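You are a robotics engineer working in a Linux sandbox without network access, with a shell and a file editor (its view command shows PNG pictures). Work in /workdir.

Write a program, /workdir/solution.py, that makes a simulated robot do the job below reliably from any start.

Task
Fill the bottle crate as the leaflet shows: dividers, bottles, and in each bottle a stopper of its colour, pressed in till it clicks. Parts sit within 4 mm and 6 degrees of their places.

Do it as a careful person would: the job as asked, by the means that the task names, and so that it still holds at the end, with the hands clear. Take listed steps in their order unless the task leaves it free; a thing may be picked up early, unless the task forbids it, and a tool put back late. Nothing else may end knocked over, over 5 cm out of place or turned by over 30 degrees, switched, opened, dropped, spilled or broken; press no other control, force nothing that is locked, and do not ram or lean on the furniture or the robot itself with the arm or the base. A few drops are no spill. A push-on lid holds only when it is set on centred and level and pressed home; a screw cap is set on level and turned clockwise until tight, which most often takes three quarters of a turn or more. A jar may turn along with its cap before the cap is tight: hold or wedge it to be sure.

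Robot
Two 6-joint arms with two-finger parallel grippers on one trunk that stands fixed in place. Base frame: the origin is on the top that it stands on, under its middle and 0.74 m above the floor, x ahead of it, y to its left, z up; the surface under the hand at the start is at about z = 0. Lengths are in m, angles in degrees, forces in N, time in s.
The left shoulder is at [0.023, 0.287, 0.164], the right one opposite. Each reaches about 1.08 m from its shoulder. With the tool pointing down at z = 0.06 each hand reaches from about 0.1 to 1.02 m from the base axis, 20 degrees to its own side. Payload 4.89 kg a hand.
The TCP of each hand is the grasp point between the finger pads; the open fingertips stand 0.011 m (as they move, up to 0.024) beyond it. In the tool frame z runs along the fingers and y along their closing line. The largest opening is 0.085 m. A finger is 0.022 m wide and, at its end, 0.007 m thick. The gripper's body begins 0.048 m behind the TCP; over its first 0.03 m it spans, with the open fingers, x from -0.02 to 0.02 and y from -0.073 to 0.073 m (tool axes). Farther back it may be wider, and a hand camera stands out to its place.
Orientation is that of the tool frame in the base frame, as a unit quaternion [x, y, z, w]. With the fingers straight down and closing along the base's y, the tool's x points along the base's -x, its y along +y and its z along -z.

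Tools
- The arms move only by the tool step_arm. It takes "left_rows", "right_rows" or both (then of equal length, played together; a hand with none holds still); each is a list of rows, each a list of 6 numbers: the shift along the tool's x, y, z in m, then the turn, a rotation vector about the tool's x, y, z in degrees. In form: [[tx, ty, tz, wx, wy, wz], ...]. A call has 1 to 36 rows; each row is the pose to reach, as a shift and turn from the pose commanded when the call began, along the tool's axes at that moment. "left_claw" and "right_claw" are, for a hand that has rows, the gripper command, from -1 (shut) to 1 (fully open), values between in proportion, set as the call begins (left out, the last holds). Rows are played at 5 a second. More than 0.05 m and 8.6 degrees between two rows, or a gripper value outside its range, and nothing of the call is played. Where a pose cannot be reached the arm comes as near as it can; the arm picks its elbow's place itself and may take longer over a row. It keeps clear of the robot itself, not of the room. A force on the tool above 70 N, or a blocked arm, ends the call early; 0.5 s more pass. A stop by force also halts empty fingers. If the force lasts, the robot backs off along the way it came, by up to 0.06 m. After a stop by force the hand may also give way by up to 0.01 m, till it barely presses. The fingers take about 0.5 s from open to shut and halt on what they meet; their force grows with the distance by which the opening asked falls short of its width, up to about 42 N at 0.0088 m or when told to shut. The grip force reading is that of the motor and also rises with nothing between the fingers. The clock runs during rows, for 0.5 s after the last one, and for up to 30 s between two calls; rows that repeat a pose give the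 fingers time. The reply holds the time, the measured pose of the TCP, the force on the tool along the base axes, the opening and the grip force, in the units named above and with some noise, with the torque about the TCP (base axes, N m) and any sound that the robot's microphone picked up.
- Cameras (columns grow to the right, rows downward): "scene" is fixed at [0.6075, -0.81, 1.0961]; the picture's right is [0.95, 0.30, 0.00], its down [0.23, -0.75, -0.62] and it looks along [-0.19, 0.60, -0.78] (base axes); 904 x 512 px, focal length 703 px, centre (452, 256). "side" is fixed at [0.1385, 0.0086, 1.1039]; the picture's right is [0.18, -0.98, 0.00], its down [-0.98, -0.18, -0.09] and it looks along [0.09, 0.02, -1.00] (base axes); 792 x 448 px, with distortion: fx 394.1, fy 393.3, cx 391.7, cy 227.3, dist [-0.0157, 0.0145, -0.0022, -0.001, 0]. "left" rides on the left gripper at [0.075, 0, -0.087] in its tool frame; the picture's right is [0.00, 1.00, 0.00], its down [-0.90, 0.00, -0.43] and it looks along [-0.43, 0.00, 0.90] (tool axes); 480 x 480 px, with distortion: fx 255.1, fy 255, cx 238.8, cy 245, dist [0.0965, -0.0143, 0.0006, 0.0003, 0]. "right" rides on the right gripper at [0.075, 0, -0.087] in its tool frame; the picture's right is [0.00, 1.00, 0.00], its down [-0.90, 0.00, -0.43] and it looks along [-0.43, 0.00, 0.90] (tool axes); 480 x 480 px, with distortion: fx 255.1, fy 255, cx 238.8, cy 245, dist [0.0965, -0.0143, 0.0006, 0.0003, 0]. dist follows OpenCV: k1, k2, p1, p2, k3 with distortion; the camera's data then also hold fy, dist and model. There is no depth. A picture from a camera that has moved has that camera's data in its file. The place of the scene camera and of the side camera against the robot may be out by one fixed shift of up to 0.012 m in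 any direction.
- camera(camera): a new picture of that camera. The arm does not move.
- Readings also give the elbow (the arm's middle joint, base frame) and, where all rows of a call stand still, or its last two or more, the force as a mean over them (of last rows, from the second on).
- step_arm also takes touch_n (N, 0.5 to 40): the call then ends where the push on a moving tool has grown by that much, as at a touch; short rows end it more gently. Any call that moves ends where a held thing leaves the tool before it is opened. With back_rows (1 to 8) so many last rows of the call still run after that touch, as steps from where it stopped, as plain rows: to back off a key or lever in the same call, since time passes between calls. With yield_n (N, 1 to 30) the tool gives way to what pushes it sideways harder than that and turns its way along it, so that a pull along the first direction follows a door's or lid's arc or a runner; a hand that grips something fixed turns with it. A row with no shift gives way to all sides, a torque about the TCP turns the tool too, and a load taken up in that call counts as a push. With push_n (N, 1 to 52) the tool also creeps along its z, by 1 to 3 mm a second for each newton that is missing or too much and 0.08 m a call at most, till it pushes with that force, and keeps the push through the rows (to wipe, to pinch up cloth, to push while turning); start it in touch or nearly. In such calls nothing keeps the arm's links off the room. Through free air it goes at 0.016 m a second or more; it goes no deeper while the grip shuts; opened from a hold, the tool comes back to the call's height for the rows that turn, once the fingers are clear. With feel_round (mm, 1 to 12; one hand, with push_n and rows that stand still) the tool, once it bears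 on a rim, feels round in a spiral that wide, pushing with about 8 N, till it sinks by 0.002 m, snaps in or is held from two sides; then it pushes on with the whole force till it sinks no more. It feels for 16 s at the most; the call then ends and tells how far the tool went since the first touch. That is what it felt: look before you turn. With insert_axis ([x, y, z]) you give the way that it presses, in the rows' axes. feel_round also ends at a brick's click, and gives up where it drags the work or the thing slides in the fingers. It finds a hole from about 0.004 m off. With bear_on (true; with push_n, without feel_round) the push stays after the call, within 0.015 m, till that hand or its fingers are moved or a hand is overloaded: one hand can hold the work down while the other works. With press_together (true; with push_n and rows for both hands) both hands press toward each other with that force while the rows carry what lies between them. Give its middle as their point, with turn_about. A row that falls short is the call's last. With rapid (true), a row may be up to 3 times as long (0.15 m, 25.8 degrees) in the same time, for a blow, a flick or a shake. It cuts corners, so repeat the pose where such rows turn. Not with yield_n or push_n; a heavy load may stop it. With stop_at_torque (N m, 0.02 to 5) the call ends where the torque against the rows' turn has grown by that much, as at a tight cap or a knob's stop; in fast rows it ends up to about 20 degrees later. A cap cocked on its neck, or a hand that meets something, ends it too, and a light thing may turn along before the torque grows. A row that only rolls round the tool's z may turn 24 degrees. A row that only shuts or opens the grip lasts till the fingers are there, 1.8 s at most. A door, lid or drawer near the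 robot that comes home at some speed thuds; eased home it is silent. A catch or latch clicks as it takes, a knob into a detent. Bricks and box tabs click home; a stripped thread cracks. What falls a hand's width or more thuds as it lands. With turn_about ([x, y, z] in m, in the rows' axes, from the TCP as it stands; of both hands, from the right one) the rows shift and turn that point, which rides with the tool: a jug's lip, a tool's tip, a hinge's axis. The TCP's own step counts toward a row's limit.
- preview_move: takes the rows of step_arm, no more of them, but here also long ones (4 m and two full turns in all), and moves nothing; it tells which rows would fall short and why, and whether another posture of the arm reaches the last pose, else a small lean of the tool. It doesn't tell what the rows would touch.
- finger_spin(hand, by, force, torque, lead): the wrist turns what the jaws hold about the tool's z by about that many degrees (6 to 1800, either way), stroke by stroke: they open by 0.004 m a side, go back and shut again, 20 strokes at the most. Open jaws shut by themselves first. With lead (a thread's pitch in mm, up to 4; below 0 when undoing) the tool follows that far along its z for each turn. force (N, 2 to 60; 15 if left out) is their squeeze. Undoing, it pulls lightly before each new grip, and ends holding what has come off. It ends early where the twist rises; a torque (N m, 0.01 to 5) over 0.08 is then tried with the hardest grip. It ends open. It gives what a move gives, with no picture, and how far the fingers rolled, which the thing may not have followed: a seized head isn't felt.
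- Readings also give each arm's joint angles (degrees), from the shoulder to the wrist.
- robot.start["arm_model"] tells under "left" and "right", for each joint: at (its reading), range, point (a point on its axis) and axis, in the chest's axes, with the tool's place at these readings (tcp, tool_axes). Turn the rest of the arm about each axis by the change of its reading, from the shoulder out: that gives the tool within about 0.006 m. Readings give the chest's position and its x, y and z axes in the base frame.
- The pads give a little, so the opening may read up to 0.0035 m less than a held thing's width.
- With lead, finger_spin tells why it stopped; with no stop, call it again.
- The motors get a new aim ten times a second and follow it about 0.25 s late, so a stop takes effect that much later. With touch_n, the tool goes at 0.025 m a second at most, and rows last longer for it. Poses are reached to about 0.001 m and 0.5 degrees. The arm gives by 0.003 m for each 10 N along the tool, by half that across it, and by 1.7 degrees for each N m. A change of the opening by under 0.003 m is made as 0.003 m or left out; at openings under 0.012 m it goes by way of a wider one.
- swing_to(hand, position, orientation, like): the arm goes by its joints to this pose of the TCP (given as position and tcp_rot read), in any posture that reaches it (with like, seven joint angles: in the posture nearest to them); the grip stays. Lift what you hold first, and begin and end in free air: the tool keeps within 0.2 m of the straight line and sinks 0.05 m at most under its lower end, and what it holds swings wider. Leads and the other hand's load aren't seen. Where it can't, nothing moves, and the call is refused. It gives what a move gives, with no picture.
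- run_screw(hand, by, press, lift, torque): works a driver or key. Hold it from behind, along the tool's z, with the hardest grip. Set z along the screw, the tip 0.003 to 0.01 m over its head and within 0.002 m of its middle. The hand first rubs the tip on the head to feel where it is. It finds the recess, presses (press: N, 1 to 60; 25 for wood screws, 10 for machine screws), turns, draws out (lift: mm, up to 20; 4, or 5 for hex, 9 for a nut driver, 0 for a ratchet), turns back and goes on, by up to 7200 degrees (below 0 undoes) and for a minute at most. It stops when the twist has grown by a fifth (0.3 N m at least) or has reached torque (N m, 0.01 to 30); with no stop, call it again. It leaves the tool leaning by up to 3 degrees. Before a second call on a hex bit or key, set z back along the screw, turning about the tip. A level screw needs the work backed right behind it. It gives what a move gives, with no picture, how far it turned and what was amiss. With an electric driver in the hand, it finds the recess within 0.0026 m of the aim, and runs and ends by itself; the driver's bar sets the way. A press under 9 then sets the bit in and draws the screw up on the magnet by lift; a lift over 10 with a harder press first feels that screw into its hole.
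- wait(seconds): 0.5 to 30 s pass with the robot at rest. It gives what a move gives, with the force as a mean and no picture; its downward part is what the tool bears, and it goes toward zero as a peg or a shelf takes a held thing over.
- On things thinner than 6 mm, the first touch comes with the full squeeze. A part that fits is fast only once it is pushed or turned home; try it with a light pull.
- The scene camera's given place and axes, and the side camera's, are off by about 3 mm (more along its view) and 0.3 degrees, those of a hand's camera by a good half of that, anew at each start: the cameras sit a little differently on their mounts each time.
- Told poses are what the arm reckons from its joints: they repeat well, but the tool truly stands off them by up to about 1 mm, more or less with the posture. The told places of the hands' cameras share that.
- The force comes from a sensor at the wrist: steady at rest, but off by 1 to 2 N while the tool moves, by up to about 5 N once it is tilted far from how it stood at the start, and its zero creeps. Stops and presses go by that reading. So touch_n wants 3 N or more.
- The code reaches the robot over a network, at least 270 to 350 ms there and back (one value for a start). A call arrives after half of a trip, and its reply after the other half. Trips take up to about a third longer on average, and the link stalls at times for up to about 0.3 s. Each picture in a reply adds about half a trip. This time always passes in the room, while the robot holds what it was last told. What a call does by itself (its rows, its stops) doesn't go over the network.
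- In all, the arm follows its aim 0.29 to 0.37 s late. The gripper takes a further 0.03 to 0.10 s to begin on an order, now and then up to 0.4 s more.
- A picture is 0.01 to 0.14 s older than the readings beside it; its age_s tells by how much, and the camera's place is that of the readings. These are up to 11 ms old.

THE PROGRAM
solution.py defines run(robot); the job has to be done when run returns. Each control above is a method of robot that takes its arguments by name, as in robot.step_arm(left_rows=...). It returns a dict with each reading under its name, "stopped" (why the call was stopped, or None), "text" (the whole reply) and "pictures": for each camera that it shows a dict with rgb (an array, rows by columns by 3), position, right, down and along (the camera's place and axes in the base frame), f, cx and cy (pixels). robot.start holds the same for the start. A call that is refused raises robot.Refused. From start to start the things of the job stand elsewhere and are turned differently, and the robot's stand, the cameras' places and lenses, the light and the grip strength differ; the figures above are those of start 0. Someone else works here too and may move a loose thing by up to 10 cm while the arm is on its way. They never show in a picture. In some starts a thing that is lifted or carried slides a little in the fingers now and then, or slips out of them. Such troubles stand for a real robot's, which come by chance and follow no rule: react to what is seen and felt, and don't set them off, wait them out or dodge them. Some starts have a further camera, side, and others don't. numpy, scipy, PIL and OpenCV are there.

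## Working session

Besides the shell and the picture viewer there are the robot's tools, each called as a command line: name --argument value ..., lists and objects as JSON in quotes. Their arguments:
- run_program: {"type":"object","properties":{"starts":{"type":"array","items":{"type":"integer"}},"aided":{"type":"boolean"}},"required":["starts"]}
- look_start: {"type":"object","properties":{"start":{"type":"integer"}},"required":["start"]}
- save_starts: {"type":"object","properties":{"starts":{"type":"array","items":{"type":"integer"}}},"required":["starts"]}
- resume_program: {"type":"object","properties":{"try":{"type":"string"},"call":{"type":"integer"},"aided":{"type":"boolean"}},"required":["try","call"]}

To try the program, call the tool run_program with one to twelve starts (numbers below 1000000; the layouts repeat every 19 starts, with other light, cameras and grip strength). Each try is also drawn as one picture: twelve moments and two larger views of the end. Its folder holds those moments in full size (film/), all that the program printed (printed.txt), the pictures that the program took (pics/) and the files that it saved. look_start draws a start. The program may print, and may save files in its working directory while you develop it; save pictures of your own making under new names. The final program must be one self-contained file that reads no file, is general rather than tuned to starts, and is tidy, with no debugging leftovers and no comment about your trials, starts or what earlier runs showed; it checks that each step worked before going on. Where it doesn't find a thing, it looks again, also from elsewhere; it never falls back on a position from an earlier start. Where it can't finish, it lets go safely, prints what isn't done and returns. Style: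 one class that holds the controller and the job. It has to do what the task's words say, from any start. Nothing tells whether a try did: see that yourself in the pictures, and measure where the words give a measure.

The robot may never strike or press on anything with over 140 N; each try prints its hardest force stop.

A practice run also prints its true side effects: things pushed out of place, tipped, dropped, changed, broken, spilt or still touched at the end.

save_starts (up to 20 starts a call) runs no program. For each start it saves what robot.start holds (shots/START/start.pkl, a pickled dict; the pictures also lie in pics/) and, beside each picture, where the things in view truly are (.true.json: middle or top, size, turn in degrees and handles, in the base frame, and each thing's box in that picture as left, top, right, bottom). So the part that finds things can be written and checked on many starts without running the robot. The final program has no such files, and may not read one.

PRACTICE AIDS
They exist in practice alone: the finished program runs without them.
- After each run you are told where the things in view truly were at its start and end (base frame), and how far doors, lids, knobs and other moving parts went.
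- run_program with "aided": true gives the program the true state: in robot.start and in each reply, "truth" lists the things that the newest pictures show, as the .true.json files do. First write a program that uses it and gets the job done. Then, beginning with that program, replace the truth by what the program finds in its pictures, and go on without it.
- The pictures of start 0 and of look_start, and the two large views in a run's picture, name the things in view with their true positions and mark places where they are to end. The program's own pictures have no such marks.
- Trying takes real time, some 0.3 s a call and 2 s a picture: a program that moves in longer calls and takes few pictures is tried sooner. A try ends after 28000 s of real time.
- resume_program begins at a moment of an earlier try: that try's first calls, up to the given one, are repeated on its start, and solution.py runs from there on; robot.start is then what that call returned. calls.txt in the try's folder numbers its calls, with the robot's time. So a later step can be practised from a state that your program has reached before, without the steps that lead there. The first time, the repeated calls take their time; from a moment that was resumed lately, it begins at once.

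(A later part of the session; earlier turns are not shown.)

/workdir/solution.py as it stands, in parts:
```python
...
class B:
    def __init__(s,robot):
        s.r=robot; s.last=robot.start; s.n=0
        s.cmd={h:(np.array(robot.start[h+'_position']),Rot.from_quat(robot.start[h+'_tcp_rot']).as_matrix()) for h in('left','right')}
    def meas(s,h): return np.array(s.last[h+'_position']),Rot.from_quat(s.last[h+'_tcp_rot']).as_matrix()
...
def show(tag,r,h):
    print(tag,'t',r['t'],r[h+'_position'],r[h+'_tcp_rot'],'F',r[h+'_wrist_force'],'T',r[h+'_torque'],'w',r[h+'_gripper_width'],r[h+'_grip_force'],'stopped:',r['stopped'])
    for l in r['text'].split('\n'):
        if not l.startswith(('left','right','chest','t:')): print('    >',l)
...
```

View /workdir/v/b.png

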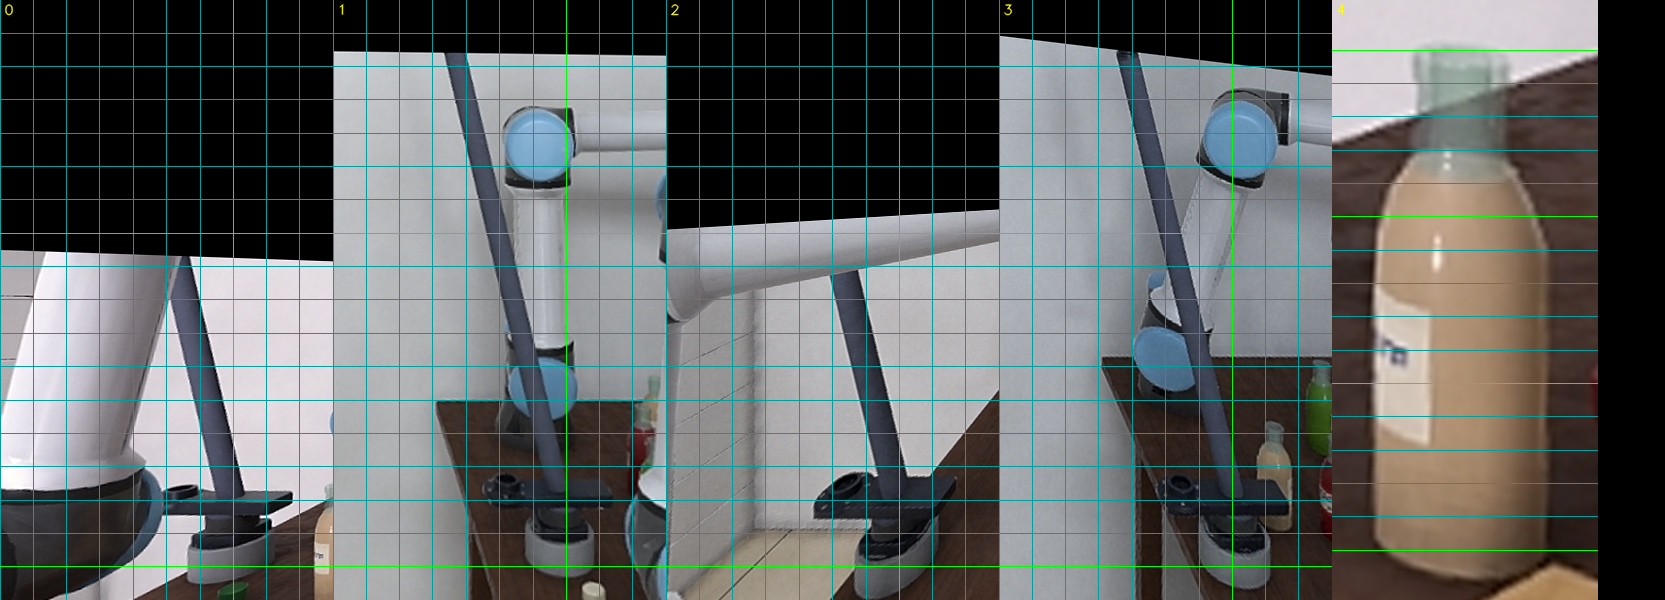

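```bash
cd /workdir; mkdir -p src
cat > src/00_head.py <<'EOF'
"""Fills the liqueur crate as its leaflet shows: dividers, bottles, stoppers."""
import itertools
from types import SimpleNamespace

import cv2
import numpy as np
from scipy import ndimage
from scipy.optimize import least_squares
from scipy.spatial.transform import Rotation


class CrateFiller:
    """Controller and job. Lengths are in m, angles in degrees, poses are 4 x 4 matrices.

    A step that does not work out raises RuntimeError; the job then looks again and retries.
    """

    HANDS = ("left", "right")

    # The arm's links.
    SHOULDER_HEIGHT, UPPER_ARM, FOREARM = 0.164, 0.425, 0.392
    WRIST_SIDE, WRIST_LINK, WRIST_TO_TCP = 0.134, 0.1, 0.242
    FULL_OPENING = 0.085

    # The parts. Round ones are given as (radius, height) from the foot up.
    CRATE = np.array([0.204, 0.142, 0.07])
    CRATE_FLOOR, CELL_PITCH = 0.008, 0.062
    DIVIDER = np.array([0.127, 0.006, 0.064])
    RACK = np.array([0.1, 0.096, 0.026])
    BLOCK = np.array([0.17, 0.118, 0.02])
    LEAFLET = np.array([0.42, 0.186, 0.265])
    BOTTLE_HEIGHT, NECK_WIDTH = 0.15, 0.03
    BOTTLE_BODY = ((0.0235, 0), (0.025, 0.003), (0.025, 0.088), (0.0225, 0.102),
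                   (0.018, 0.112), (0.013, 0.119))
    STOPPER_HEAD = ((0.015, 0.014), (0.015, 0.0285), (0.0135, 0.03))
    STOPPER_SHANK = ((0.008, 0), (0.009, 0.002), (0.009, 0.014))
    STOPPER_LYING_TILT = 62

    # The leaflet's columns from left to right, which is also the order of its steps.
    COLUMNS = ("cream", "red", "green")

    def __init__(self, robot):
        self.robot = robot
        self.state = robot.start
        model = robot.start["arm_model"]
        self.foot = {h: np.array(model[h]["point"][0]) * [1, 1, 0] for h in self.HANDS}
        self.mirror = {"left": np.array([1.0, -1, 1]), "right": np.ones(3)}
        self.joint_range = {h: np.delete(model[h]["range"], 2, axis=0).T for h in self.HANDS}
        self.aim = {h: self.measured(h) for h in self.HANDS}
        self.held = dict.fromkeys(self.HANDS)
        self.random = np.random.default_rng(0)
        self.things = []
        self.walls = np.max([self.arm_extent(h) for h in self.HANDS], axis=0) + 0.03

    # ------------------------------------------------------------------ poses

    @staticmethod
    def pose(position=(0, 0, 0), yaw=0.0, pitch=0.0):
        """A frame turned about z by yaw, then about its own y by pitch."""
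        frame = np.eye(4)
        frame[:3, :3] = Rotation.from_euler("ZY", [yaw, pitch], degrees=True).as_matrix()
        frame[:3, 3] = position
        return frame

    @classmethod
    def tool_pose(cls, position, yaw=0.0, lean=0.0):
        """The tool pointing down; with lean above 0 its fingers swing to the camera's side."""
        return cls.pose(position, yaw, 180 + lean)

    @classmethod
    def raised(cls, frame, height):
        return cls.pose((0, 0, height)) @ frame

    @classmethod
    def backed_off(cls, frame, distance):
        return frame @ cls.pose((0, 0, -distance))

    @staticmethod
    def apply(frame, points):
        return np.asarray(points, float) @ frame[:3, :3].T + frame[:3, 3]

    @staticmethod
    def offset(start, end):
        """Shift and rotation vector that lead from one pose to another, in the first one's axes."""
        step = np.linalg.solve(start, end)
        return np.r_[step[:3, 3], Rotation.from_matrix(step[:3, :3]).as_rotvec(degrees=True)]

    @staticmethod
    def displaced(frame, offset):
        step = np.eye(4)
        step[:3, :3] = Rotation.from_rotvec(offset[3:], degrees=True).as_matrix()
        step[:3, 3] = offset[:3]
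        return frame @ step

    @classmethod
    def between(cls, start, end, shares):
        offset = cls.offset(start, end)
        return np.array([cls.displaced(start, offset * share) for share in shares])

    @staticmethod
    def yaw_of(frame):
        return np.degrees(np.arctan2(-frame[0, 1], frame[1, 1]))

    @staticmethod
    def tilt_of(frame):
        return np.degrees(np.arccos(np.clip(frame[..., 2, 2], -1, 1)))

EOF
cat > src/10_arm.py <<'EOF'
    # ------------------------------------------------------------------ kinematics

    def joints_for(self, hand, poses):
        """Joint angles (elbow up) for a stack of tool poses; NaN where out of reach."""
        poses = np.reshape(poses, (-1, 4, 4))
        mirror = self.mirror[hand]
        tool_x, tool_z = poses[:, :3, 0] * mirror, poses[:, :3, 2] * mirror
        wrist = (poses[:, :3, 3] - self.foot[hand]) * mirror - self.WRIST_TO_TCP * tool_z
        with np.errstate(invalid="ignore"):
            pan = (np.arctan2(wrist[:, 1], wrist[:, 0])
                   - np.arcsin(self.WRIST_SIDE / np.hypot(wrist[:, 0], wrist[:, 1])))
            out = np.c_[np.cos(pan), np.sin(pan), 0 * pan]
            side = np.c_[-np.sin(pan), np.cos(pan), 0 * pan]
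            link = np.cross(tool_z, side)
            link /= np.linalg.norm(link, axis=1, keepdims=True)
            end = wrist - self.WRIST_LINK * link
            far, high = np.sum(end * out, 1), end[:, 2] - self.SHOULDER_HEIGHT
            upper, fore = self.UPPER_ARM, self.FOREARM
            elbow = np.arccos((far ** 2 + high ** 2 - upper ** 2 - fore ** 2) / (2 * upper * fore))
            lift = np.arctan2(far, high) - np.arctan2(fore * np.sin(elbow),
                                                      upper + fore * np.cos(elbow))
            bend = lift + elbow - np.arctan2(-link[:, 2], np.sum(link * out, 1))
            swing = np.arccos(np.sum(tool_z * side, 1))
            roll = np.arctan2(np.sum(tool_x * np.cross(link, tool_z), 1), -np.sum(tool_x * link, 1))
            joints = np.degrees(np.c_[pan, lift, elbow, bend, swing, roll])
            low, high = self.joint_range[hand]
            usable = np.all((joints > low + 3) & (joints < high - 3), axis=1)
            usable &= (joints[:, 2] > 12) & (np.abs(joints[:, 4] - 90) < 68)
        joints[~usable] = np.nan
        return joints

    def skeleton(self, hand, joints):
        """Tool poses, and the links as (start, end, radius), for a stack of joint angles."""
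        pan, lift, elbow, bend, swing, roll = np.radians(np.reshape(joints, (-1, 6))).T[..., None]
        mirror, up = self.mirror[hand], np.array([0, 0, 1.0])
        out = np.c_[np.cos(pan), np.sin(pan), 0 * pan] * mirror
        side = np.c_[-np.sin(pan), np.cos(pan), 0 * pan] * mirror
        foot = self.foot[hand] + 0 * out
        shoulder = foot + self.SHOULDER_HEIGHT * up
        knee = shoulder + self.UPPER_ARM * (np.sin(lift) * out + np.cos(lift) * up)
        end = knee + self.FOREARM * (np.sin(lift + elbow) * out + np.cos(lift + elbow) * up)
        pitch = lift + elbow - bend
        link = np.cos(pitch) * out - np.sin(pitch) * up
        below = -np.sin(pitch) * out - np.cos(pitch) * up
        tool_z = np.sin(swing) * below + np.cos(swing) * side
        across = np.sin(swing) * side - np.cos(swing) * below
        tool_x = np.sin(roll) * across - np.cos(roll) * link
        corner = end + self.WRIST_SIDE * side
        wrist = corner + self.WRIST_LINK * link
        poses = np.tile(np.eye(4), (len(out), 1, 1))
        poses[:, :3] = np.stack([tool_x, np.cross(tool_z, tool_x), tool_z,
                                 wrist + self.WRIST_TO_TCP * tool_z], axis=2)
        links = [(foot + 0.03 * up, shoulder, 0.068),
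                 (shoulder, shoulder + 0.158 * side, 0.062),
                 (shoulder + 0.138 * side, knee + 0.138 * side, 0.055),
                 (knee + 0.02 * side, knee + 0.15 * side, 0.064),
                 (knee + 0.007 * side, end + 0.007 * side, 0.046),
                 (end - 0.015 * side, corner, 0.047),
                 (corner - 0.02 * link, wrist, 0.047),
                 (wrist - 0.02 * tool_z, wrist + 0.1 * tool_z, 0.045)]
        return poses, links

    def measured(self, hand):
        frame = self.pose(self.state[hand + "_position"])
        frame[:3, :3] = Rotation.from_quat(self.state[hand + "_tcp_rot"]).as_matrix()
        return frame

    def joints(self, hand):
        return np.delete(self.state[hand + "_joint angles"], 2).astype(float)

    def opening(self, hand):
        return self.state[hand + "_gripper_width"]

    @staticmethod
    def fingertip(opening):
        """How far the fingertips stand beyond the TCP at this opening."""
        return 0.024 - 0.057 * (1 - np.sqrt(1 - ((opening / 2 - 0.005) / 0.057) ** 2))

    # ------------------------------------------------------------------ clearance

    @classmethod
    def gripper_spheres(cls, opening):
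        """The gripper with its camera as rows of x, y, z and radius, in the tool frame."""
        tip, half = cls.fingertip(opening), opening / 2
        spheres = [(0, 0, z, 0.04) for z in (-0.105, -0.135)]
        spheres += [(0, y, -0.071, 0.024) for y in (-0.02, 0, 0.02)]
        spheres += [(0.08, y, -0.094, 0.021) for y in (-0.012, 0.012)]
        spheres += [(-0.044, y, z, 0.02) for y in (-0.015, 0.015) for z in (-0.087, -0.108)]
        for s in (-1, 1):
            spheres += [(x, s * (half + r), tip - z, r) for x in (-0.0075, 0, 0.0075)
                        for z, r in ((0.0035, 0.004), (0.011, 0.0048), (0.02, 0.006), (0.03, 0.007))]
            spheres += [(x, s * (half + y), tip - 0.046, 0.012)
                        for x in (-0.008, 0.008) for y in (0.008, 0.021)]
            spheres += [(0, s * (half / 2 + 0.035), tip / 2 - 0.058, 0.02),
                        (0, s * 0.053, -0.085, 0.02)]
        return np.array(spheres)

    def part_spheres(self, thing):
        """A part as spheres in its own frame."""
        if thing.kind == "bottle":
            return np.array([(0, 0, z, 0.025) for z in (0.025, 0.05, 0.07, 0.09)]
                            + [(x, y, 0.008, 0.008) for x in (-0.012, 0.012) for y in (-0.012, 0.012)]
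                            + [(0, 0, 0.137, 0.016)])
        if thing.kind == "stopper":
            return np.array([(0, 0, 0.009, 0.009), (0, 0, 0.02, 0.015)])
        return np.array([(x, 0, z, 0.004) for x in np.linspace(-0.06, 0.06, 7)
                         for z in (0.004, 0.032, 0.06)])

    def solids_of(self, thing):
        """A thing as rounded boxes: (frame, half sizes, radius)."""
        def box(size):
            return [(thing.pose @ self.pose((0, 0, size[2] / 2)), size / 2, 0)]

        def rod(low, high, radius):
            return thing.pose @ self.pose((0, 0, (low + high) / 2)), (0, 0, (high - low) / 2), radius

        if thing.kind == "bottle":
            return [rod(0.015, 0.09, 0.026), rod(0.11, 0.144, 0.016)]
        if thing.kind == "stopper":
            return [rod(0.009, 0.015, 0.009),
                    (thing.pose @ self.pose((0, 0, 0.022)), (0.005, 0.005, 0), 0.0105)]
        if thing.kind == "leaflet":
            length, depth, height = self.LEAFLET
            slope = self.pose((0, 0, height / 2), 90, -np.degrees(np.arctan2(height, depth)))
            return [(thing.pose @ slope, (np.hypot(depth, height) / 2, length / 2, 0), 0.004),
                    (thing.pose @ self.pose((0, depth / 4, 0.06)), (length / 2, depth / 4, 0.06), 0)]
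        return box({"crate": self.CRATE, "divider": self.DIVIDER,
                    "rack": self.RACK, "block": self.BLOCK}[thing.kind])

    def fixed_solids(self):
        """The mast between the two arms: its foot, its plate and its leaning rod."""
        return [(self.pose((0, 0, 0.02)), (0.02, 0.02, 0.03), 0.035),
                (self.pose((-0.02, 0, 0.1)), (0.092, 0.03, 0.017), 0.003),
                (self.pose((-0.107, 0, 0.55), 0, -13.4), (0, 0, 0.47), 0.025)]

    def arm_spheres(self, hand, joints, opening, load=None):
        """Spheres that cover the links and those that cover gripper and load, and the links."""
        poses, links = self.skeleton(hand, joints)
        body = []
        for start, end, radius in links[1:]:
            count = int(np.linalg.norm(end[0] - start[0]) / 0.045) + 2
            centres = np.linspace(start, end, count, axis=1)
            body.append(np.dstack([centres, np.full(centres.shape[:2], radius + 0.002)]))
        local = self.gripper_spheres(opening)
        if load is not None:
            carried = self.part_spheres(load.thing)
            local = np.r_[local, np.c_[self.apply(load.grip, carried[:, :3]), carried[:, 3]]]
        centres = local[:, :3] @ poses[:, :3, :3].transpose(0, 2, 1) + poses[:, None, :3, 3]
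        tool = np.dstack([centres, np.broadcast_to(local[:, 3], centres.shape[:2])])
        return np.concatenate(body, axis=1), tool, links

    def arm_extent(self, hand):
        body, tool, _ = self.arm_spheres(hand, self.joints(hand), self.opening(hand))
        spheres = np.r_[body[0], tool[0]]
        return np.max(spheres[:, :2] + spheres[:, 3:], axis=0)

    @staticmethod
    def gap_to_link(spheres, start, end, radius):
        along = (end - start)[:, None]
        rel = spheres[..., :3] - start[:, None]
        share = np.clip(np.sum(rel * along, -1) / np.sum(along ** 2, -1), 0, 1)
        gaps = np.linalg.norm(rel - share[..., None] * along, axis=-1) - spheres[..., 3]
        return gaps.min(axis=1) - radius

    def clearance(self, hand, joints, opening=None, load=None, ignore=(), other=True):
        """The smallest gap to anything, for a stack of joint angles; -1 where out of reach.

        other: True for the other arm as it stands, its joint angles, or None to leave it out.
        """
        joints = np.reshape(joints, (-1, 6))
        result = np.full(len(joints), -1.0)
        usable = ~np.isnan(joints[:, 0])
        if not usable.any():
            return result
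        opening = self.opening(hand) if opening is None else opening
        body, tool, links = self.arm_spheres(hand, joints[usable], opening, load)
        spheres = np.concatenate([body, tool], axis=1)
        centres, radii = spheres[..., :3], spheres[..., 3]
        gaps = [np.min(self.walls - centres[..., :2] - radii[..., None], axis=(1, 2)),
                np.min(centres[..., 2] - radii, axis=1) + 0.008]
        solids = self.fixed_solids()
        for thing in self.things:
            if not any(thing is t for t in (*ignore, load and load.thing)):
                solids += self.solids_of(thing)
        for frame, half, radius in solids:
            outside = np.maximum(np.abs((centres - frame[:3, 3]) @ frame[:3, :3]) - half, 0)
            distance = np.sqrt(np.einsum("ijk,ijk->ij", outside, outside))
            gaps.append(np.min(distance - radii, axis=1) - radius)
        front = np.concatenate([body[:, -8:], tool], axis=1)
        gaps += [self.gap_to_link(front, *link) - 0.008 for link in links[:3]]
        gaps += [self.gap_to_link(tool, *link) - 0.004 for link in links[4:6]]
        if other is not None:
            second = self.other(hand)
            angles = self.joints(second) if other is True else other
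            frames, far_links = self.skeleton(second, angles)
            tcp, axis = frames[:, :3, 3], frames[:, :3, 2]
            far_links.append((tcp - 0.03 * axis, tcp - 0.09 * axis, 0.1))
            gaps += [self.gap_to_link(spheres, *link) - 0.012 for link in far_links]
        result[usable] = np.min(gaps, axis=0)
        return result

    def other(self, hand):
        return self.HANDS[1 - self.HANDS.index(hand)]

    # ------------------------------------------------------------------ paths

    @staticmethod
    def joint_line(start, end, step=2.0):
        span = np.max(np.abs(end - start) * [1, 1, 1, 0.5, 0.5, 0.25])
        return np.linspace(start, end, int(span / step) + 2)

    def find_path(self, hand, start, goal, **scene):
        """Corners of a free path in joint space, or None. A bottle stays upright on it."""
        load = scene.get("load")
        ends = self.clearance(hand, [start, goal], **scene)
        if ends[1] < 0:
            return None
        needs = np.minimum(ends - 0.002, 0.02)

        def free(a, b):
            line = self.joint_line(a, b)
            poses = self.skeleton(hand, line)[0]
            if load is not None and load.thing.kind == "bottle":
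                tilts = self.tilt_of(poses @ load.grip)
                if tilts.max() > max(10, tilts[0] + 1, tilts[-1] + 1):
                    return False
            away = np.linalg.norm(poses[:, None, :3, 3] - tips, axis=2)
            wanted = np.minimum(0.02, np.min(needs + 0.1 * np.maximum(away - 0.03, 0), axis=1))
            return np.all(self.clearance(hand, line, **scene) >= wanted)

        first, last = self.skeleton(hand, [start, goal])[0]
        tips = np.array([first[:3, 3], last[:3, 3]])
        if free(start, goal):
            return [start, goal]
        for height in np.arange(max(tips[:, 2]), 0.5, 0.035):
            a, b = self.joints_for(hand, [self.raised(p, height - p[2, 3]) for p in (first, last)])
            if not np.isnan(a + b).any() and free(a, b) and free(start, a) and free(b, goal):
                return [start, a, b, goal]
        trees = [[[start]], [[goal]]]
        for _ in range(250):
            via = self.random_posture(hand, start, goal)
            if self.clearance(hand, via, **scene)[0] < 0.02:
                continue
            joined = []
            for tree in trees:
                nearest = sorted(tree, key=lambda path: np.abs(path[-1] - via)[:3].sum())[:2]
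                branch = next((path for path in [tree[0]] + nearest[:len(tree) - 1]
                               if free(path[-1], via)), None)
                if branch is not None:
                    tree.append(branch + [via])
                    joined.append(branch)
            if len(joined) == 2:
                return joined[0] + [via] + joined[1][::-1]
        return None

    def random_posture(self, hand, start, goal):
        """A posture near the two given ones, with the wrist set between theirs."""
        share = self.random.uniform()
        near = start if share < 0.25 else goal if share > 0.75 else (start + goal) / 2
        via = near + self.random.normal(size=6) * [20, 15, 20, 0, 0, 40] * self.random.uniform(0.2, 1.3)
        low, high = self.joint_range[hand]
        via = np.clip(via, low + 12, high - 12)
        via[3] += via[1] + via[2] - near[1] - near[2]
        return via

    # ------------------------------------------------------------------ moving

    def play(self, hand, poses, opening=None, **options):
        """Moves the tool through the poses, one a row. Returns why it stopped, or None."""
        for first in range(0, len(poses), 36):
            part = poses[first:first + 36]
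            call = {hand + "_rows": [self.offset(self.aim[hand], p).tolist() for p in part]}
            if opening is not None:
                call[hand + "_claw"] = float(np.clip(2 * opening / self.FULL_OPENING - 1, -1, 1))
            self.state = self.robot.step_arm(**call, **options)
            stopped = self.state["stopped"]
            self.aim[hand] = self.measured(hand) if stopped or "push_n" in options else part[-1]
            if stopped:
                break
        if self.held[hand] and opening is None:
            self.check_hold(hand)
        return stopped

    def check_hold(self, hand):
        load = self.held[hand]
        if self.opening(hand) < load.width * 0.6:
            self.held[hand] = None
            raise RuntimeError(f"the {load.thing.kind} slipped out of the fingers")

    def move(self, hand, goal, stride=0.025, **options):
        """A straight move that starts and ends gently."""
        offset = self.offset(self.aim[hand], goal)
        count = int(1.5 * max(np.linalg.norm(offset[:3]) / stride, np.linalg.norm(offset[3:]) / 8)) + 1
        t = np.arange(1, count + 1) / count
        return self.play(hand, self.between(self.aim[hand], goal, t * t * (3 - 2 * t)), **options)

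    def follow(self, hand, path, opening=None):
        """Plays a path that is given by its corners in joint space."""
        stride = 0.03 if self.held[hand] else 0.045
        poses = []
        for start, end in zip(path, path[1:]):
            fine = self.skeleton(hand, np.linspace(start, end, 121))[0]
            shift = np.linalg.norm(np.diff(fine[:, :3, 3], axis=0), axis=1)
            turn = Rotation.from_matrix(fine[:-1, :3, :3].transpose(0, 2, 1) @ fine[1:, :3, :3])
            rows = np.r_[0, np.cumsum(np.maximum(shift / stride, np.degrees(turn.magnitude()) / 7.5))]
            if rows[-1] > 0.01:
                pace = np.r_[0.35, 0.7, np.ones(max(int(np.ceil(rows[-1] - 2.1)), 0)), 0.7, 0.35]
                shares = np.interp(np.cumsum(pace) / pace.sum(), rows / rows[-1], np.linspace(0, 1, 121))
                poses += list(self.skeleton(hand, start + shares[:, None] * (end - start))[0])
        if not poses:
            return
        stopped = self.play(hand, poses, opening)
        if stopped or np.linalg.norm(self.measured(hand)[:3, 3] - poses[-1][:3, 3]) > 0.006:
            self.aim[hand] = self.measured(hand)
            raise RuntimeError(f"the {hand} arm did not get where it was sent: {stopped}")

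    def travel(self, hand, goal, opening=None, ignore=()):
        """Takes the tool to a pose on a free path; the other arm makes room if it has to."""
        target = self.joints_for(hand, goal)[0]
        scene = dict(opening=max(opening or 0, self.opening(hand)), load=self.held[hand], ignore=ignore)
        self.make_room(hand, target, **scene)
        path = self.find_path(hand, self.posture(hand), target, **scene)
        if path is None:
            path = self.find_path(hand, self.posture(hand), target, other=None, **scene)
            if path is not None:
                lines = [self.joint_line(a, b, 6) for a, b in zip(path, path[1:])]
                self.make_room(hand, np.concatenate(lines), **scene)
                path = self.find_path(hand, self.posture(hand), target, **scene)
        if path is None:
            raise RuntimeError(f"no free path for the {hand} arm")
        self.follow(hand, path, opening)

    def posture(self, hand):
        """The joint angles of the pose last commanded."""
        joints = self.joints_for(hand, self.aim[hand])[0]
        return self.joints(hand) if np.isnan(joints[0]) else joints

    def rest_postures(self, hand):
        """Postures with the hand high up, those nearest to the present one first."""
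        now = self.posture(hand)
        postures = np.array([(pan, lift, elbow, lift + elbow, 90, roll)
                             for pan in range(-150, 121, 15)
                             for lift, elbow in ((0, 85), (-20, 100), (-12, 70), (15, 45), (-38, 105))
                             for roll in (np.clip(now[5], -150, 150),)], float)
        order = np.argsort(np.abs(postures - now)[:, :3] @ [1, 0.5, 0.25])
        return postures[order]

    def room_for(self, hand, joints, **scene):
        """A path for the other arm that clears these postures: [] if none is needed, else None."""
        second = self.other(hand)
        alone = self.clearance(hand, joints, other=None, **scene)

        def lack(other):
            return np.max(np.minimum(alone, 0.025) - self.clearance(hand, joints, other=other, **scene))

        if lack(True) <= 0:
            return []
        postures = self.rest_postures(second)
        postures = postures[self.clearance(second, postures) > 0.015]
        lacks = np.array([lack(posture) for posture in postures])
        for index in np.argsort(np.ceil(np.maximum(lacks, 0) / 0.005), kind="stable")[:4]:
            if lacks[index] >= lack(True):
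                break
            if self.clearance(hand, joints, other=postures[index], **scene).min() > 0:
                path = self.find_path(second, self.posture(second), postures[index])
                if path is not None:
                    return path
        return [] if self.clearance(hand, joints, **scene).min() > 0 else None

    def make_room(self, hand, joints, **scene):
        path = self.room_for(hand, joints, **scene)
        if path:
            self.follow(self.other(hand), path)

EOF
cat > src/dev_collect.py <<'EOF'

import pickle, time
def run(robot):
    c=CrateFiller(robot)
    shots=[]; T={}
    def note(r):
        for t in r['truth']: T[(t['name'],round(t['centre'][0],2),round(t['centre'][1],2))]=t
        c.things=[]
        for t in T.values():
            k=t['name'].split()[-1]; P=c.pose([*t['centre'][:2],0],t['yaw'])
            if k=='divider': P[2,3]=0.012
            c.things.append(SimpleNamespace(kind=k,pose=P,name=t['name']))
            if k=='crate': c.walls=np.array([0.79,t['centre'][1]+0.66])
    def snap(h,tag):
        r=robot.camera(camera=h); note(r)
        shots.append(dict(tag=tag,hand=h,pic=r['pictures'][h],state={k:v for k,v in c.state.items() if k not in('pictures','truth','arm_model')},truth=r['truth']))
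    note(robot.start)
    def best(hands,poses,ignore=(),opening=0.085):
        for h in hands:
            q=c.joints_for(h,poses); cl=c.clearance(h,q,opening,other=None,ignore=ignore)
            cost=np.nan_to_num(np.abs(q-c.posture(h))@[0,0,0,0,0,0.001])+np.arange(len(poses))*0.003-10*np.minimum(cl,0.025)
            cost[cl<0.008]=1e9
            for i in np.argsort(cost)[:3]:
                if cost[i]<1e9 and c.room_for(h,q[i],opening=opening) is not None: return h,poses[i]
        return None,None
    for h in c.HANDS:
        p=c.aim[h][:3,3].copy(); q=c.posture(h).copy()
        pan=q[0]
        goal=np.array([pan,-5,80,0,90,q[5]]); 
        P=c.skeleton(h,np.array([pan,-12,92,80,90,q[5]]))[0][0]
        P=c.tool_pose(P[:3,3],0,20)
        try:
            c.travel(h,P); snap(h,'first')
        except RuntimeError as e: print('first',h,e)
    cy=[t for t in c.things if t.kind=='crate']; cy=cy[0].pose[1,3] if cy else 0
    for h,x,y,lean in [('left',0.55,cy+0.3,15),('left',0.3,cy+0.2,20),('left',0.45,cy,20),('right',0.58,cy-0.35,15),('right',0.33,cy-0.38,20),('right',0.33,cy-0.12,20)]:
        h,P=best([h,c.other(h)],[c.tool_pose([x+dx,y,0.34],yaw,lean) for dx in (0,0.05,0.1) for yaw in (0,20,-20)])
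        if P is None: print('no survey pose',x,y); continue
        try:
            c.travel(h,P); snap(h,'survey')
        except RuntimeError as e: print('survey',h,e)
    for t in list(c.things):
        if t.kind not in ('bottle','stopper','crate','divider'): continue
        z={'bottle':0.215,'stopper':0.09,'crate':0.17,'divider':0.15}[t.kind]
        hands=['left','right'] if t.kind=='bottle' else ['right','left']
        yaws=[c.yaw_of(t.pose)] if t.kind=='divider' else [0,15,-15,30,-30,45,-45,60,-60,90,-90,120,-120,150,-150,180]
        t0=time.process_time()
        h,P=best(hands,[c.tool_pose([*t.pose[:2,3],z],yaw,lean) for lean in (0,-20,20) for yaw in yaws],opening=0.06)
        if P is None: print('no pose for',t.name,t.pose[:2,3]); continue
        try:
            c.travel(h,P,opening=0.06); snap(h,t.name)
            print(t.name,t.pose[:2,3],h,np.round(c.joints(h)),'err',np.round(c.offset(P,c.measured(h))*[1e3,1e3,1e3,1,1,1],1),'cpu %.1f'%(time.process_time()-t0))
        except RuntimeError as e: print('FAIL',t.name,t.pose[:2,3],h,e,np.round(c.joints(h)),np.round(c.joints_for(h,P)),np.round(c.joints(c.other(h))),c.state['text'].split('\n')[-1])
    pickle.dump(dict(shots=shots,start={k:v for k,v in robot.start.items()}),open('shots.pkl','wb'))
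    print('done',c.state['t'])
EOF
cat > mk <<'EOF'
#!/bin/bash
# usage: ./mk [devtail]
cd /workdir
cat src/[0-8]*.py > core.py
if [ -n "$1" ]; then cat core.py src/dev_$1.py > solution.py; else cat core.py src/90_run.py > solution.py; fi
python3 -m py_compile solution.py
EOF
chmod +x mk; ./mk collect; python3 - <<'EOF'
import pickle, numpy as np, time
from types import SimpleNamespace
from core import CrateFiller
for s in (0,5,17):
    d=pickle.load(open(f'shots/{s}/start.pkl','rb'))
    c=CrateFiller(SimpleNamespace(start=d))
    for h in c.HANDS:
        print(c.joints(h), np.round(c.joints_for(h,c.measured(h))[0],1), np.round(c.offset(c.measured(h),c.skeleton(h,c.joints(h))[0][0]),4), c.clearance(h,c.joints(h)))
    print(c.walls)
for n in ['003_start1/div2','004_start1/sideR1','004_start1/sideL0']:
    d=pickle.load(open(f'runs/{n}.pkl','rb')); print([k for k in d][:30])
EOF
```

```text
[15.7  6.3 83.  89.3 90.  15.8] [15.7  6.2 83.1 89.3 90.  15.8] [-0.0004 -0.0004 -0.      0.      0.      0.0146] [0.03]
[-12.2  -6.8 109.4 102.7  90.2 -12.2] [-12.1  -6.8 109.5 102.8  90.2 -12.1] [ 0.0002 -0.0005 -0.0005 -0.0126  0.0591  0.0001] [0.05545429]
[0.63627896 0.514     ]
[-88.4 -15.6 114.9  99.3  89.9 -88.2] [-88.4 -15.6 114.9  99.3  89.9 -88.3] [-0.0001 -0.0003 -0.0001  0.0029  0.0146 -0.0854] [0.03]
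[41.1  7.9 78.8 86.7 90.  41.1] [41.1  7.9 78.8 86.6 90.  41.1] [ 0.      0.0002  0.0004 -0.      0.      0.    ] [0.03]
[0.48778626 0.89491021]
[-14.6  -2.9  97.   94.1  90.  -14.6] [-14.6  -2.9  97.1  94.1  90.  -14.6] [-0.0003  0.0001 -0.0003  0.     -0.      0.    ] [0.03]
[37.1  2.8 85.2 88.  90.  37.1] [37.2  2.8 85.2 88.  90.  37. ] [-0.0005 -0.0003  0.0002  0.      0.      0.1146] [0.05545477]
[0.64211171 0.60665395]
['stopped', 'text', 'taken', 'truth', 'pictures']
['stopped', 'text', 'taken', 'truth', 'pictures']
['stopped', 'text', 'taken', 'truth', 'pictures']
```

```bash
cd /workdir; sed -i 's/^    note(robot.start)/    c.walls=np.maximum(c.walls,[0.79,0.55]); note(robot.start)/' src/dev_collect.py; ./mk collect
```

```text
(no output)
```

run_program --starts '[0,3,5]' --aided true

```text
start 0: the program ran to its end; ended at 92 s after 48 calls; force stops 0; side effects: none; picture: runs/005_start0/film.png
truly, at the start (base frame, m): slotted divider middle [0.569, -0.204, 0.044], turned -28.0 degrees; slotted divider middle [0.543, -0.254, 0.044], turned -28.0 degrees; cream liqueur bottle middle [0.354, 0.149, 0.075], turned -31.0 degrees; cream liqueur bottle middle [0.482, 0.242, 0.075], turned -45.0 degrees; red liqueur bottle middle [0.185, 0.103, 0.075], turned 0.0 degrees; red liqueur bottle middle [0.518, -0.087, 0.075], turned 8.0 degrees; green liqueur bottle middle [0.096, 0.117, 0.075], turned 156.0 degrees; green liqueur bottle middle [0.196, 0.394, 0.075], turned 75.0 degrees; cream stopper middle [0.161, -0.057, 0.015], turned 79.0 degrees; cream stopper middle [0.157, -0.165, 0.015], turned -65.0 degrees; red stopper middle [0.362, -0.148, 0.015], turned -15.0 degrees; red stopper middle [0.28, -0.414, 0.013], turned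 177.0 degrees; green stopper middle [0.434, -0.353, 0.015], turned -148.0 degrees; green stopper middle [0.136, -0.108, 0.015], turned -95.0 degrees; divider rack middle [0.556, -0.229, 0.013], turned -28.0 degrees; leaflet middle [0.674, 0.11, 0.133], turned -90.0 degrees
truly, at the end (base frame, m): slotted divider middle [0.569, -0.204, 0.044], turned -28.0 degrees; slotted divider middle [0.543, -0.254, 0.044], turned -28.0 degrees; cream liqueur bottle middle [0.354, 0.149, 0.075], turned -31.0 degrees; cream liqueur bottle middle [0.482, 0.242, 0.075], turned -45.0 degrees; red liqueur bottle middle [0.185, 0.103, 0.075], turned 0.0 degrees; red liqueur bottle middle [0.518, -0.087, 0.075], turned 8.0 degrees; green liqueur bottle middle [0.096, 0.117, 0.075], turned 156.0 degrees; green liqueur bottle middle [0.196, 0.394, 0.075], turned 75.0 degrees; cream stopper middle [0.161, -0.057, 0.015], turned 79.0 degrees; cream stopper middle [0.157, -0.165, 0.015], turned -65.0 degrees; red stopper middle [0.362, -0.148, 0.015], turned -15.0 degrees; red stopper middle [0.28, -0.414, 0.013], turned 177.0 degrees; green stopper middle [0.434, -0.353, 0.015], turned -148.0 degrees; green stopper middle [0.136, -0.108, 0.015], turned -95.0 degrees; bottle crate middle [0.36, -0.01, 0.035], turned -90.0 degrees; stopper block middle [0.317, -0.297, 0.01], turned -83.0 degrees
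slotted divider [ 0.569 -0.204] right [ 4. 19. 95. 96. 79. 31.] err [ 0.4 -0.2 -0.1 -0.1  0.2  0.1] cpu 0.0
slotted divider [ 0.543 -0.254] right [  4.   7. 113. 120.  90.  32.] err [ 0.5 -0.5 -0.2 -0.2  0.2  0.2] cpu 0.0
cream liqueur bottle [0.354 0.149] left [ 23. -13. 121. 108.  90.   8.] err [ 0.3 -0.3 -0.3 -0.  -0.1  0.2] cpu 0.0
cream liqueur bottle [0.482 0.242] left [  6.  -4. 114. 109.  90.   6.] err [-0.5 -0.3 -0.4 -0.2  0.   0. ] cpu 0.0
red liqueur bottle [0.185 0.103] left [ 45. -23. 128. 104.  90.  15.] err [ 0.1 -0.4  0.   0.   0.   0. ] cpu 0.0
red liqueur bottle [ 0.518 -0.087] left [ 37.  26.  77. 103.  90.  22.] err [ 0.   0.1  0.6 -0.1  0.  -0.2] cpu 0.4
green liqueur bottle [0.096 0.117] left [ 51. -19. 123.  85.  83.  20.] err [-0.3 -0.2 -0.   0.  -0.2  0.1] cpu 0.0
green liqueur bottle [0.196 0.394] left [-11. -62. 141.  84. 110.  78.] err [ 0.2 -0.1 -0.5  0.1 -0.1 -0. ] cpu 0.0
cream stopper [ 0.161 -0.057] right [ 54.  -6. 137. 130.  90.  38.] err [ 0.1 -0.4 -0.6 -0.1  0.2 -0.1] cpu 0.0
cream stopper [ 0.157 -0.165] right [ 40. -28. 150. 122.  90.  40.] err [ 0.6 -0.5 -0.7 -0.2 -0.1  0.1] cpu 0.0
red stopper [ 0.362 -0.148] right [ 23.  -2. 133. 131.  90. 113.] err [-0.4 -0.7 -0.4 -0.   0.2  0. ] cpu 0.0
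red stopper [ 0.28  -0.414] right [-36. -43. 154. 111.  90. 114.] err [-0.2 -0.2  0.1 -0.1 -0.1 -0.1] cpu 0.0
green stopper [ 0.434 -0.353] right [-11.  -6. 136. 130.  90. 109.] err [ 0.  -0.7 -0.2  0.1  0.2 -0. ] cpu 0.0
green stopper [ 0.136 -0.108] right [ 52. -16. 144. 128.  90. 112.] err [ 0.2 -0.3 -0.5 -0.1  0.1  0. ] cpu 0.1
bottle crate [ 0.36 -0.01] right [ 38.   5. 111. 117.  90.  98.] err [-0.2 -0.7 -0.2 -0.   0.2 -0.1] cpu 0.0
done 91.1

start 3: the program ran to its end; ended at 82 s after 46 calls; force stops 0; side effects: none; picture: runs/005_start3/film.png
truly, at the start (base frame, m): slotted divider middle [0.415, -0.205, 0.044], turned 9.0 degrees; slotted divider middle [0.424, -0.261, 0.044], turned 9.0 degrees; cream liqueur bottle middle [0.332, 0.193, 0.075], turned 10.0 degrees; cream liqueur bottle middle [0.398, 0.319, 0.075], turned 125.0 degrees; red liqueur bottle middle [0.188, -0.002, 0.075], turned -19.0 degrees; red liqueur bottle middle [0.5, 0.101, 0.075], turned 72.0 degrees; green liqueur bottle middle [0.218, 0.11, 0.075], turned 38.0 degrees; green liqueur bottle middle [0.207, 0.3, 0.075], turned -61.0 degrees; cream stopper middle [0.337, -0.333, 0.015], turned 99.0 degrees; cream stopper middle [0.385, -0.478, 0.015], turned -125.0 degrees; red stopper middle [0.342, -0.185, 0.015], turned -169.0 degrees; red stopper middle [0.155, -0.069, 0.015], turned 4.0 degrees; green stopper middle [0.2, -0.388, 0.015], turned -123.0 degrees; green stopper middle [0.483, -0.109, 0.015], turned -160.0 degrees; leaflet middle [0.648, 0.143, 0.133], turned -91.0 degrees; bottle crate middle [0.36, -0.01, 0.035], turned -90.0 degrees
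truly, at the end (base frame, m): slotted divider middle [0.415, -0.205, 0.044], turned 9.0 degrees; slotted divider middle [0.424, -0.261, 0.044], turned 9.0 degrees; cream liqueur bottle middle [0.332, 0.193, 0.075], turned 10.0 degrees; cream liqueur bottle middle [0.398, 0.319, 0.075], turned 125.0 degrees; red liqueur bottle middle [0.188, -0.002, 0.075], turned -19.0 degrees; red liqueur bottle middle [0.5, 0.101, 0.075], turned 72.0 degrees; green liqueur bottle middle [0.218, 0.11, 0.075], turned 38.0 degrees; green liqueur bottle middle [0.207, 0.3, 0.075], turned -61.0 degrees; cream stopper middle [0.337, -0.333, 0.015], turned 99.0 degrees; cream stopper middle [0.385, -0.478, 0.015], turned -125.0 degrees; red stopper middle [0.342, -0.185, 0.015], turned -169.0 degrees; red stopper middle [0.155, -0.069, 0.015], turned 4.0 degrees; green stopper middle [0.2, -0.388, 0.015], turned -123.0 degrees; green stopper middle [0.483, -0.109, 0.015], turned -160.0 degrees; bottle crate middle [0.36, -0.01, 0.035], turned -90.0 degrees; divider rack middle [0.42, -0.233, 0.013], turned 9.0 degrees
slotted divider [ 0.415 -0.205] right [ 12.  -6. 126. 120.  90.   3.] err [-0.1  0.1 -0.5  0.  -0.1 -0.2] cpu 0.0
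slotted divider [ 0.424 -0.261] right [  4.  -9. 129. 119.  90.  -5.] err [ 0.3 -0.2  0.1  0.  -0.1 -0.2] cpu 0.0
cream liqueur bottle [0.332 0.193] left [ 18. -21. 126. 106.  90.  18.] err [-0.4  0.3  0.4 -0.   0.  -0.1] cpu 0.0
cream liqueur bottle [0.398 0.319] left [ -6. -21. 126. 105.  90.   9.] err [-0.3 -0.1  0.6  0.4  0.2 -0.1] cpu 0.0
red liqueur bottle [ 0.188 -0.002] left [ 56.  -7. 116. 109.  90.  10.] err [ 0.3 -0.1  0.2 -0.2  0.1  0.2] cpu 0.0
red liqueur bottle [0.5   0.101] left [ 22.   8. 101. 109.  90.   7.] err [-0.8 -0.1 -0.3 -0.1  0.   0.1] cpu 0.0
green liqueur bottle [0.218 0.11 ] left [ 40. -22. 127. 105.  90.  10.] err [ 0.4  0.2  0.4  0.1 -0.  -0.1] cpu 0.0
green liqueur bottle [0.207 0.3  ] left [ -6. -56. 138.  82.  90.  10.] err [ 0.1 -0.5  0.5  0.1 -0.1 -0.2] cpu 0.0
cream stopper [ 0.337 -0.333] right [-10. -23. 148. 125.  90. -10.] err [-0.2  0.3 -0.3  0.1  0.  -0.1] cpu 0.0
cream stopper [ 0.385 -0.478] right [-34. -14. 143. 129.  90. -19.] err [-0.1  0.2  0.4 -0.1 -0.2  0.2] cpu 0.0
red stopper [ 0.342 -0.185] right [ 18.  -8. 138. 130.  90.  63.] err [ 0.1  0.3  0.1 -0.   0.  -0.1] cpu 0.1
red stopper [ 0.155 -0.069] right [ 60. -10. 149. 156. 100.  29.] err [0.2 0.5 0.4 0.1 0.  0.1] cpu 0.3
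FAIL green stopper [ 0.2   -0.388] right the right arm did not get where it was sent: None [ -9. -43. 152.  98. 104. 128.] [[-18. -42. 153.  97. 105. 134.]] [ -6. -56. 138.  82.  90.  10.] chest axes: [[1.0, 0.0, 0.0], [0.0, 1.0, 0.0], [0.0, 0.0, 1.0]]
green stopper [ 0.483 -0.109] right [ 22.  14. 115. 129.  90. 172.] err [ 0.   0.4  0.9  0.  -0.1  0.1] cpu 0.1
bottle crate [ 0.36 -0.01] right [ 39.   6. 111. 116.  90. 158.] err [ 0.3  0.3  1.2 -0.2 -0.3 -0.1] cpu 0.0
done 80.9

start 5: the program ran to its end; ended at 82 s after 46 calls; force stops 0; side effects: none; picture: runs/005_start5/film.png
truly, at the start (base frame, m): slotted divider middle [0.486, -0.009, 0.044], turned -11.0 degrees; slotted divider middle [0.476, -0.064, 0.044], turned -11.0 degrees; cream liqueur bottle middle [0.364, 0.39, 0.075], turned 64.0 degrees; cream liqueur bottle middle [0.354, 0.579, 0.075], turned 93.0 degrees; red liqueur bottle middle [0.505, 0.426, 0.075], turned 169.0 degrees; red liqueur bottle middle [0.207, 0.612, 0.075], turned 30.0 degrees; green liqueur bottle middle [0.327, 0.483, 0.075], turned 71.0 degrees; green liqueur bottle middle [0.446, 0.547, 0.075], turned 138.0 degrees; cream stopper middle [0.196, -0.125, 0.015], turned -36.0 degrees; red stopper middle [0.483, -0.167, 0.015], turned -87.0 degrees; red stopper middle [0.236, 0.202, 0.015], turned -153.0 degrees; green stopper middle [0.484, 0.121, 0.015], turned 5.0 degrees; green stopper middle [0.35, 0.041, 0.015], turned 24.0 degrees; bottle crate middle [0.36, 0.19, 0.035], turned -90.0 degrees; divider rack middle [0.481, -0.036, 0.013], turned -11.0 degrees; stopper block middle [0.314, -0.085, 0.01], turned -90.0 degrees
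truly, at the end (base frame, m): slotted divider middle [0.486, -0.009, 0.044], turned -11.0 degrees; slotted divider middle [0.476, -0.064, 0.044], turned -11.0 degrees; cream liqueur bottle middle [0.364, 0.39, 0.075], turned 64.0 degrees; cream liqueur bottle middle [0.354, 0.579, 0.075], turned 93.0 degrees; red liqueur bottle middle [0.505, 0.426, 0.075], turned 169.0 degrees; red liqueur bottle middle [0.207, 0.612, 0.075], turned 30.0 degrees; green liqueur bottle middle [0.327, 0.483, 0.075], turned 71.0 degrees; green liqueur bottle middle [0.446, 0.547, 0.075], turned 138.0 degrees; cream stopper middle [0.196, -0.125, 0.015], turned -36.0 degrees; cream stopper middle [0.144, 0.158, 0.015], turned 93.0 degrees; red stopper middle [0.483, -0.167, 0.015], turned -87.0 degrees; red stopper middle [0.236, 0.202, 0.015], turned -153.0 degrees; green stopper middle [0.484, 0.121, 0.015], turned 5.0 degrees; green stopper middle [0.35, 0.041, 0.015], turned 24.0 degrees; bottle crate middle [0.36, 0.19, 0.035], turned -90.0 degrees; stopper block middle [0.314, -0.085, 0.01], turned -90.0 degrees
first left no free path for the left arm
slotted divider [ 0.486 -0.009] right [26. 24. 89. 96. 78. 35.] err [-0.4 -0.3 -0.  -0.1 -0.1  0.1] cpu 0.0
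slotted divider [ 0.476 -0.064] right [ 26.  12. 107. 119.  90.  37.] err [-0.3 -0.1 -0.5 -0.1  0.   0. ] cpu 0.0
cream liqueur bottle [0.364 0.39 ] left [-20. -29. 131. 101.  90.  -5.] err [-0.1 -0.2  0.4 -0.1  0.2 -0.1] cpu 0.0
cream liqueur bottle [0.354 0.579] left [-52. -24. 128. 104.  90.  -7.] err [-0.4  0.1 -0.3 -0.   0.1 -0. ] cpu 0.0
red liqueur bottle [0.505 0.426] left [-18.  -6. 115. 109.  90.  -3.] err [-0.  -0.7  0.6 -0.2  0.1 -0.1] cpu 0.0
red liqueur bottle [0.207 0.612] left [-86. -44. 136.  93.  90.   4.] err [ 0.4  0.1  0.1  0.2 -0.3  0.2] cpu 0.0
green liqueur bottle [0.327 0.483] left [-42. -36. 133.  97.  90.   3.] err [ 0.4 -0.4 -0.1 -0.   0.1 -0. ] cpu 0.0
green liqueur bottle [0.446 0.547] left [-37. -12. 120. 108.  90.  -7.] err [-0.6 -0.4  0.5 -0.3  0.2  0.1] cpu 0.0
cream stopper [ 0.196 -0.125] right [ 41. -15. 143. 128.  90.  41.] err [-0.1 -0.3 -0.   0.   0.1  0.1] cpu 0.0
red stopper [ 0.483 -0.167] right [ 15.  10. 120. 130.  90.  45.] err [ 0.1 -0.  -0.4 -0.2  0.1 -0.1] cpu 0.0
red stopper [0.236 0.202] right [ 62.  28.  94. 122.  90.  47.] err [-0.4  0.4 -0.1 -0.   0.1  0.1] cpu 0.3
green stopper [0.484 0.121] right [ 41.  33.  86. 119.  90.  40.] err [-0.1 -0.1 -0.5 -0.2  0.1 -0.1] cpu 0.1
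green stopper [0.35  0.041] right [ 44.  16. 112. 128.  90. -46.] err [-0.5 -0.1  0.3  0.1 -0.1 -0. ] cpu 0.0
bottle crate [0.36 0.19] right [ 52.  28.  82. 109.  90. -38.] err [-0.4 -0.1 -0.  -0.   0.  -0. ] cpu 0.0
cream stopper [0.144 0.158] right [ 68.  21. 105. 126.  90. -22.] err [-0.1  0.4  0.3  0.1 -0.1 -0. ] cpu 0.0
done 81.0
```

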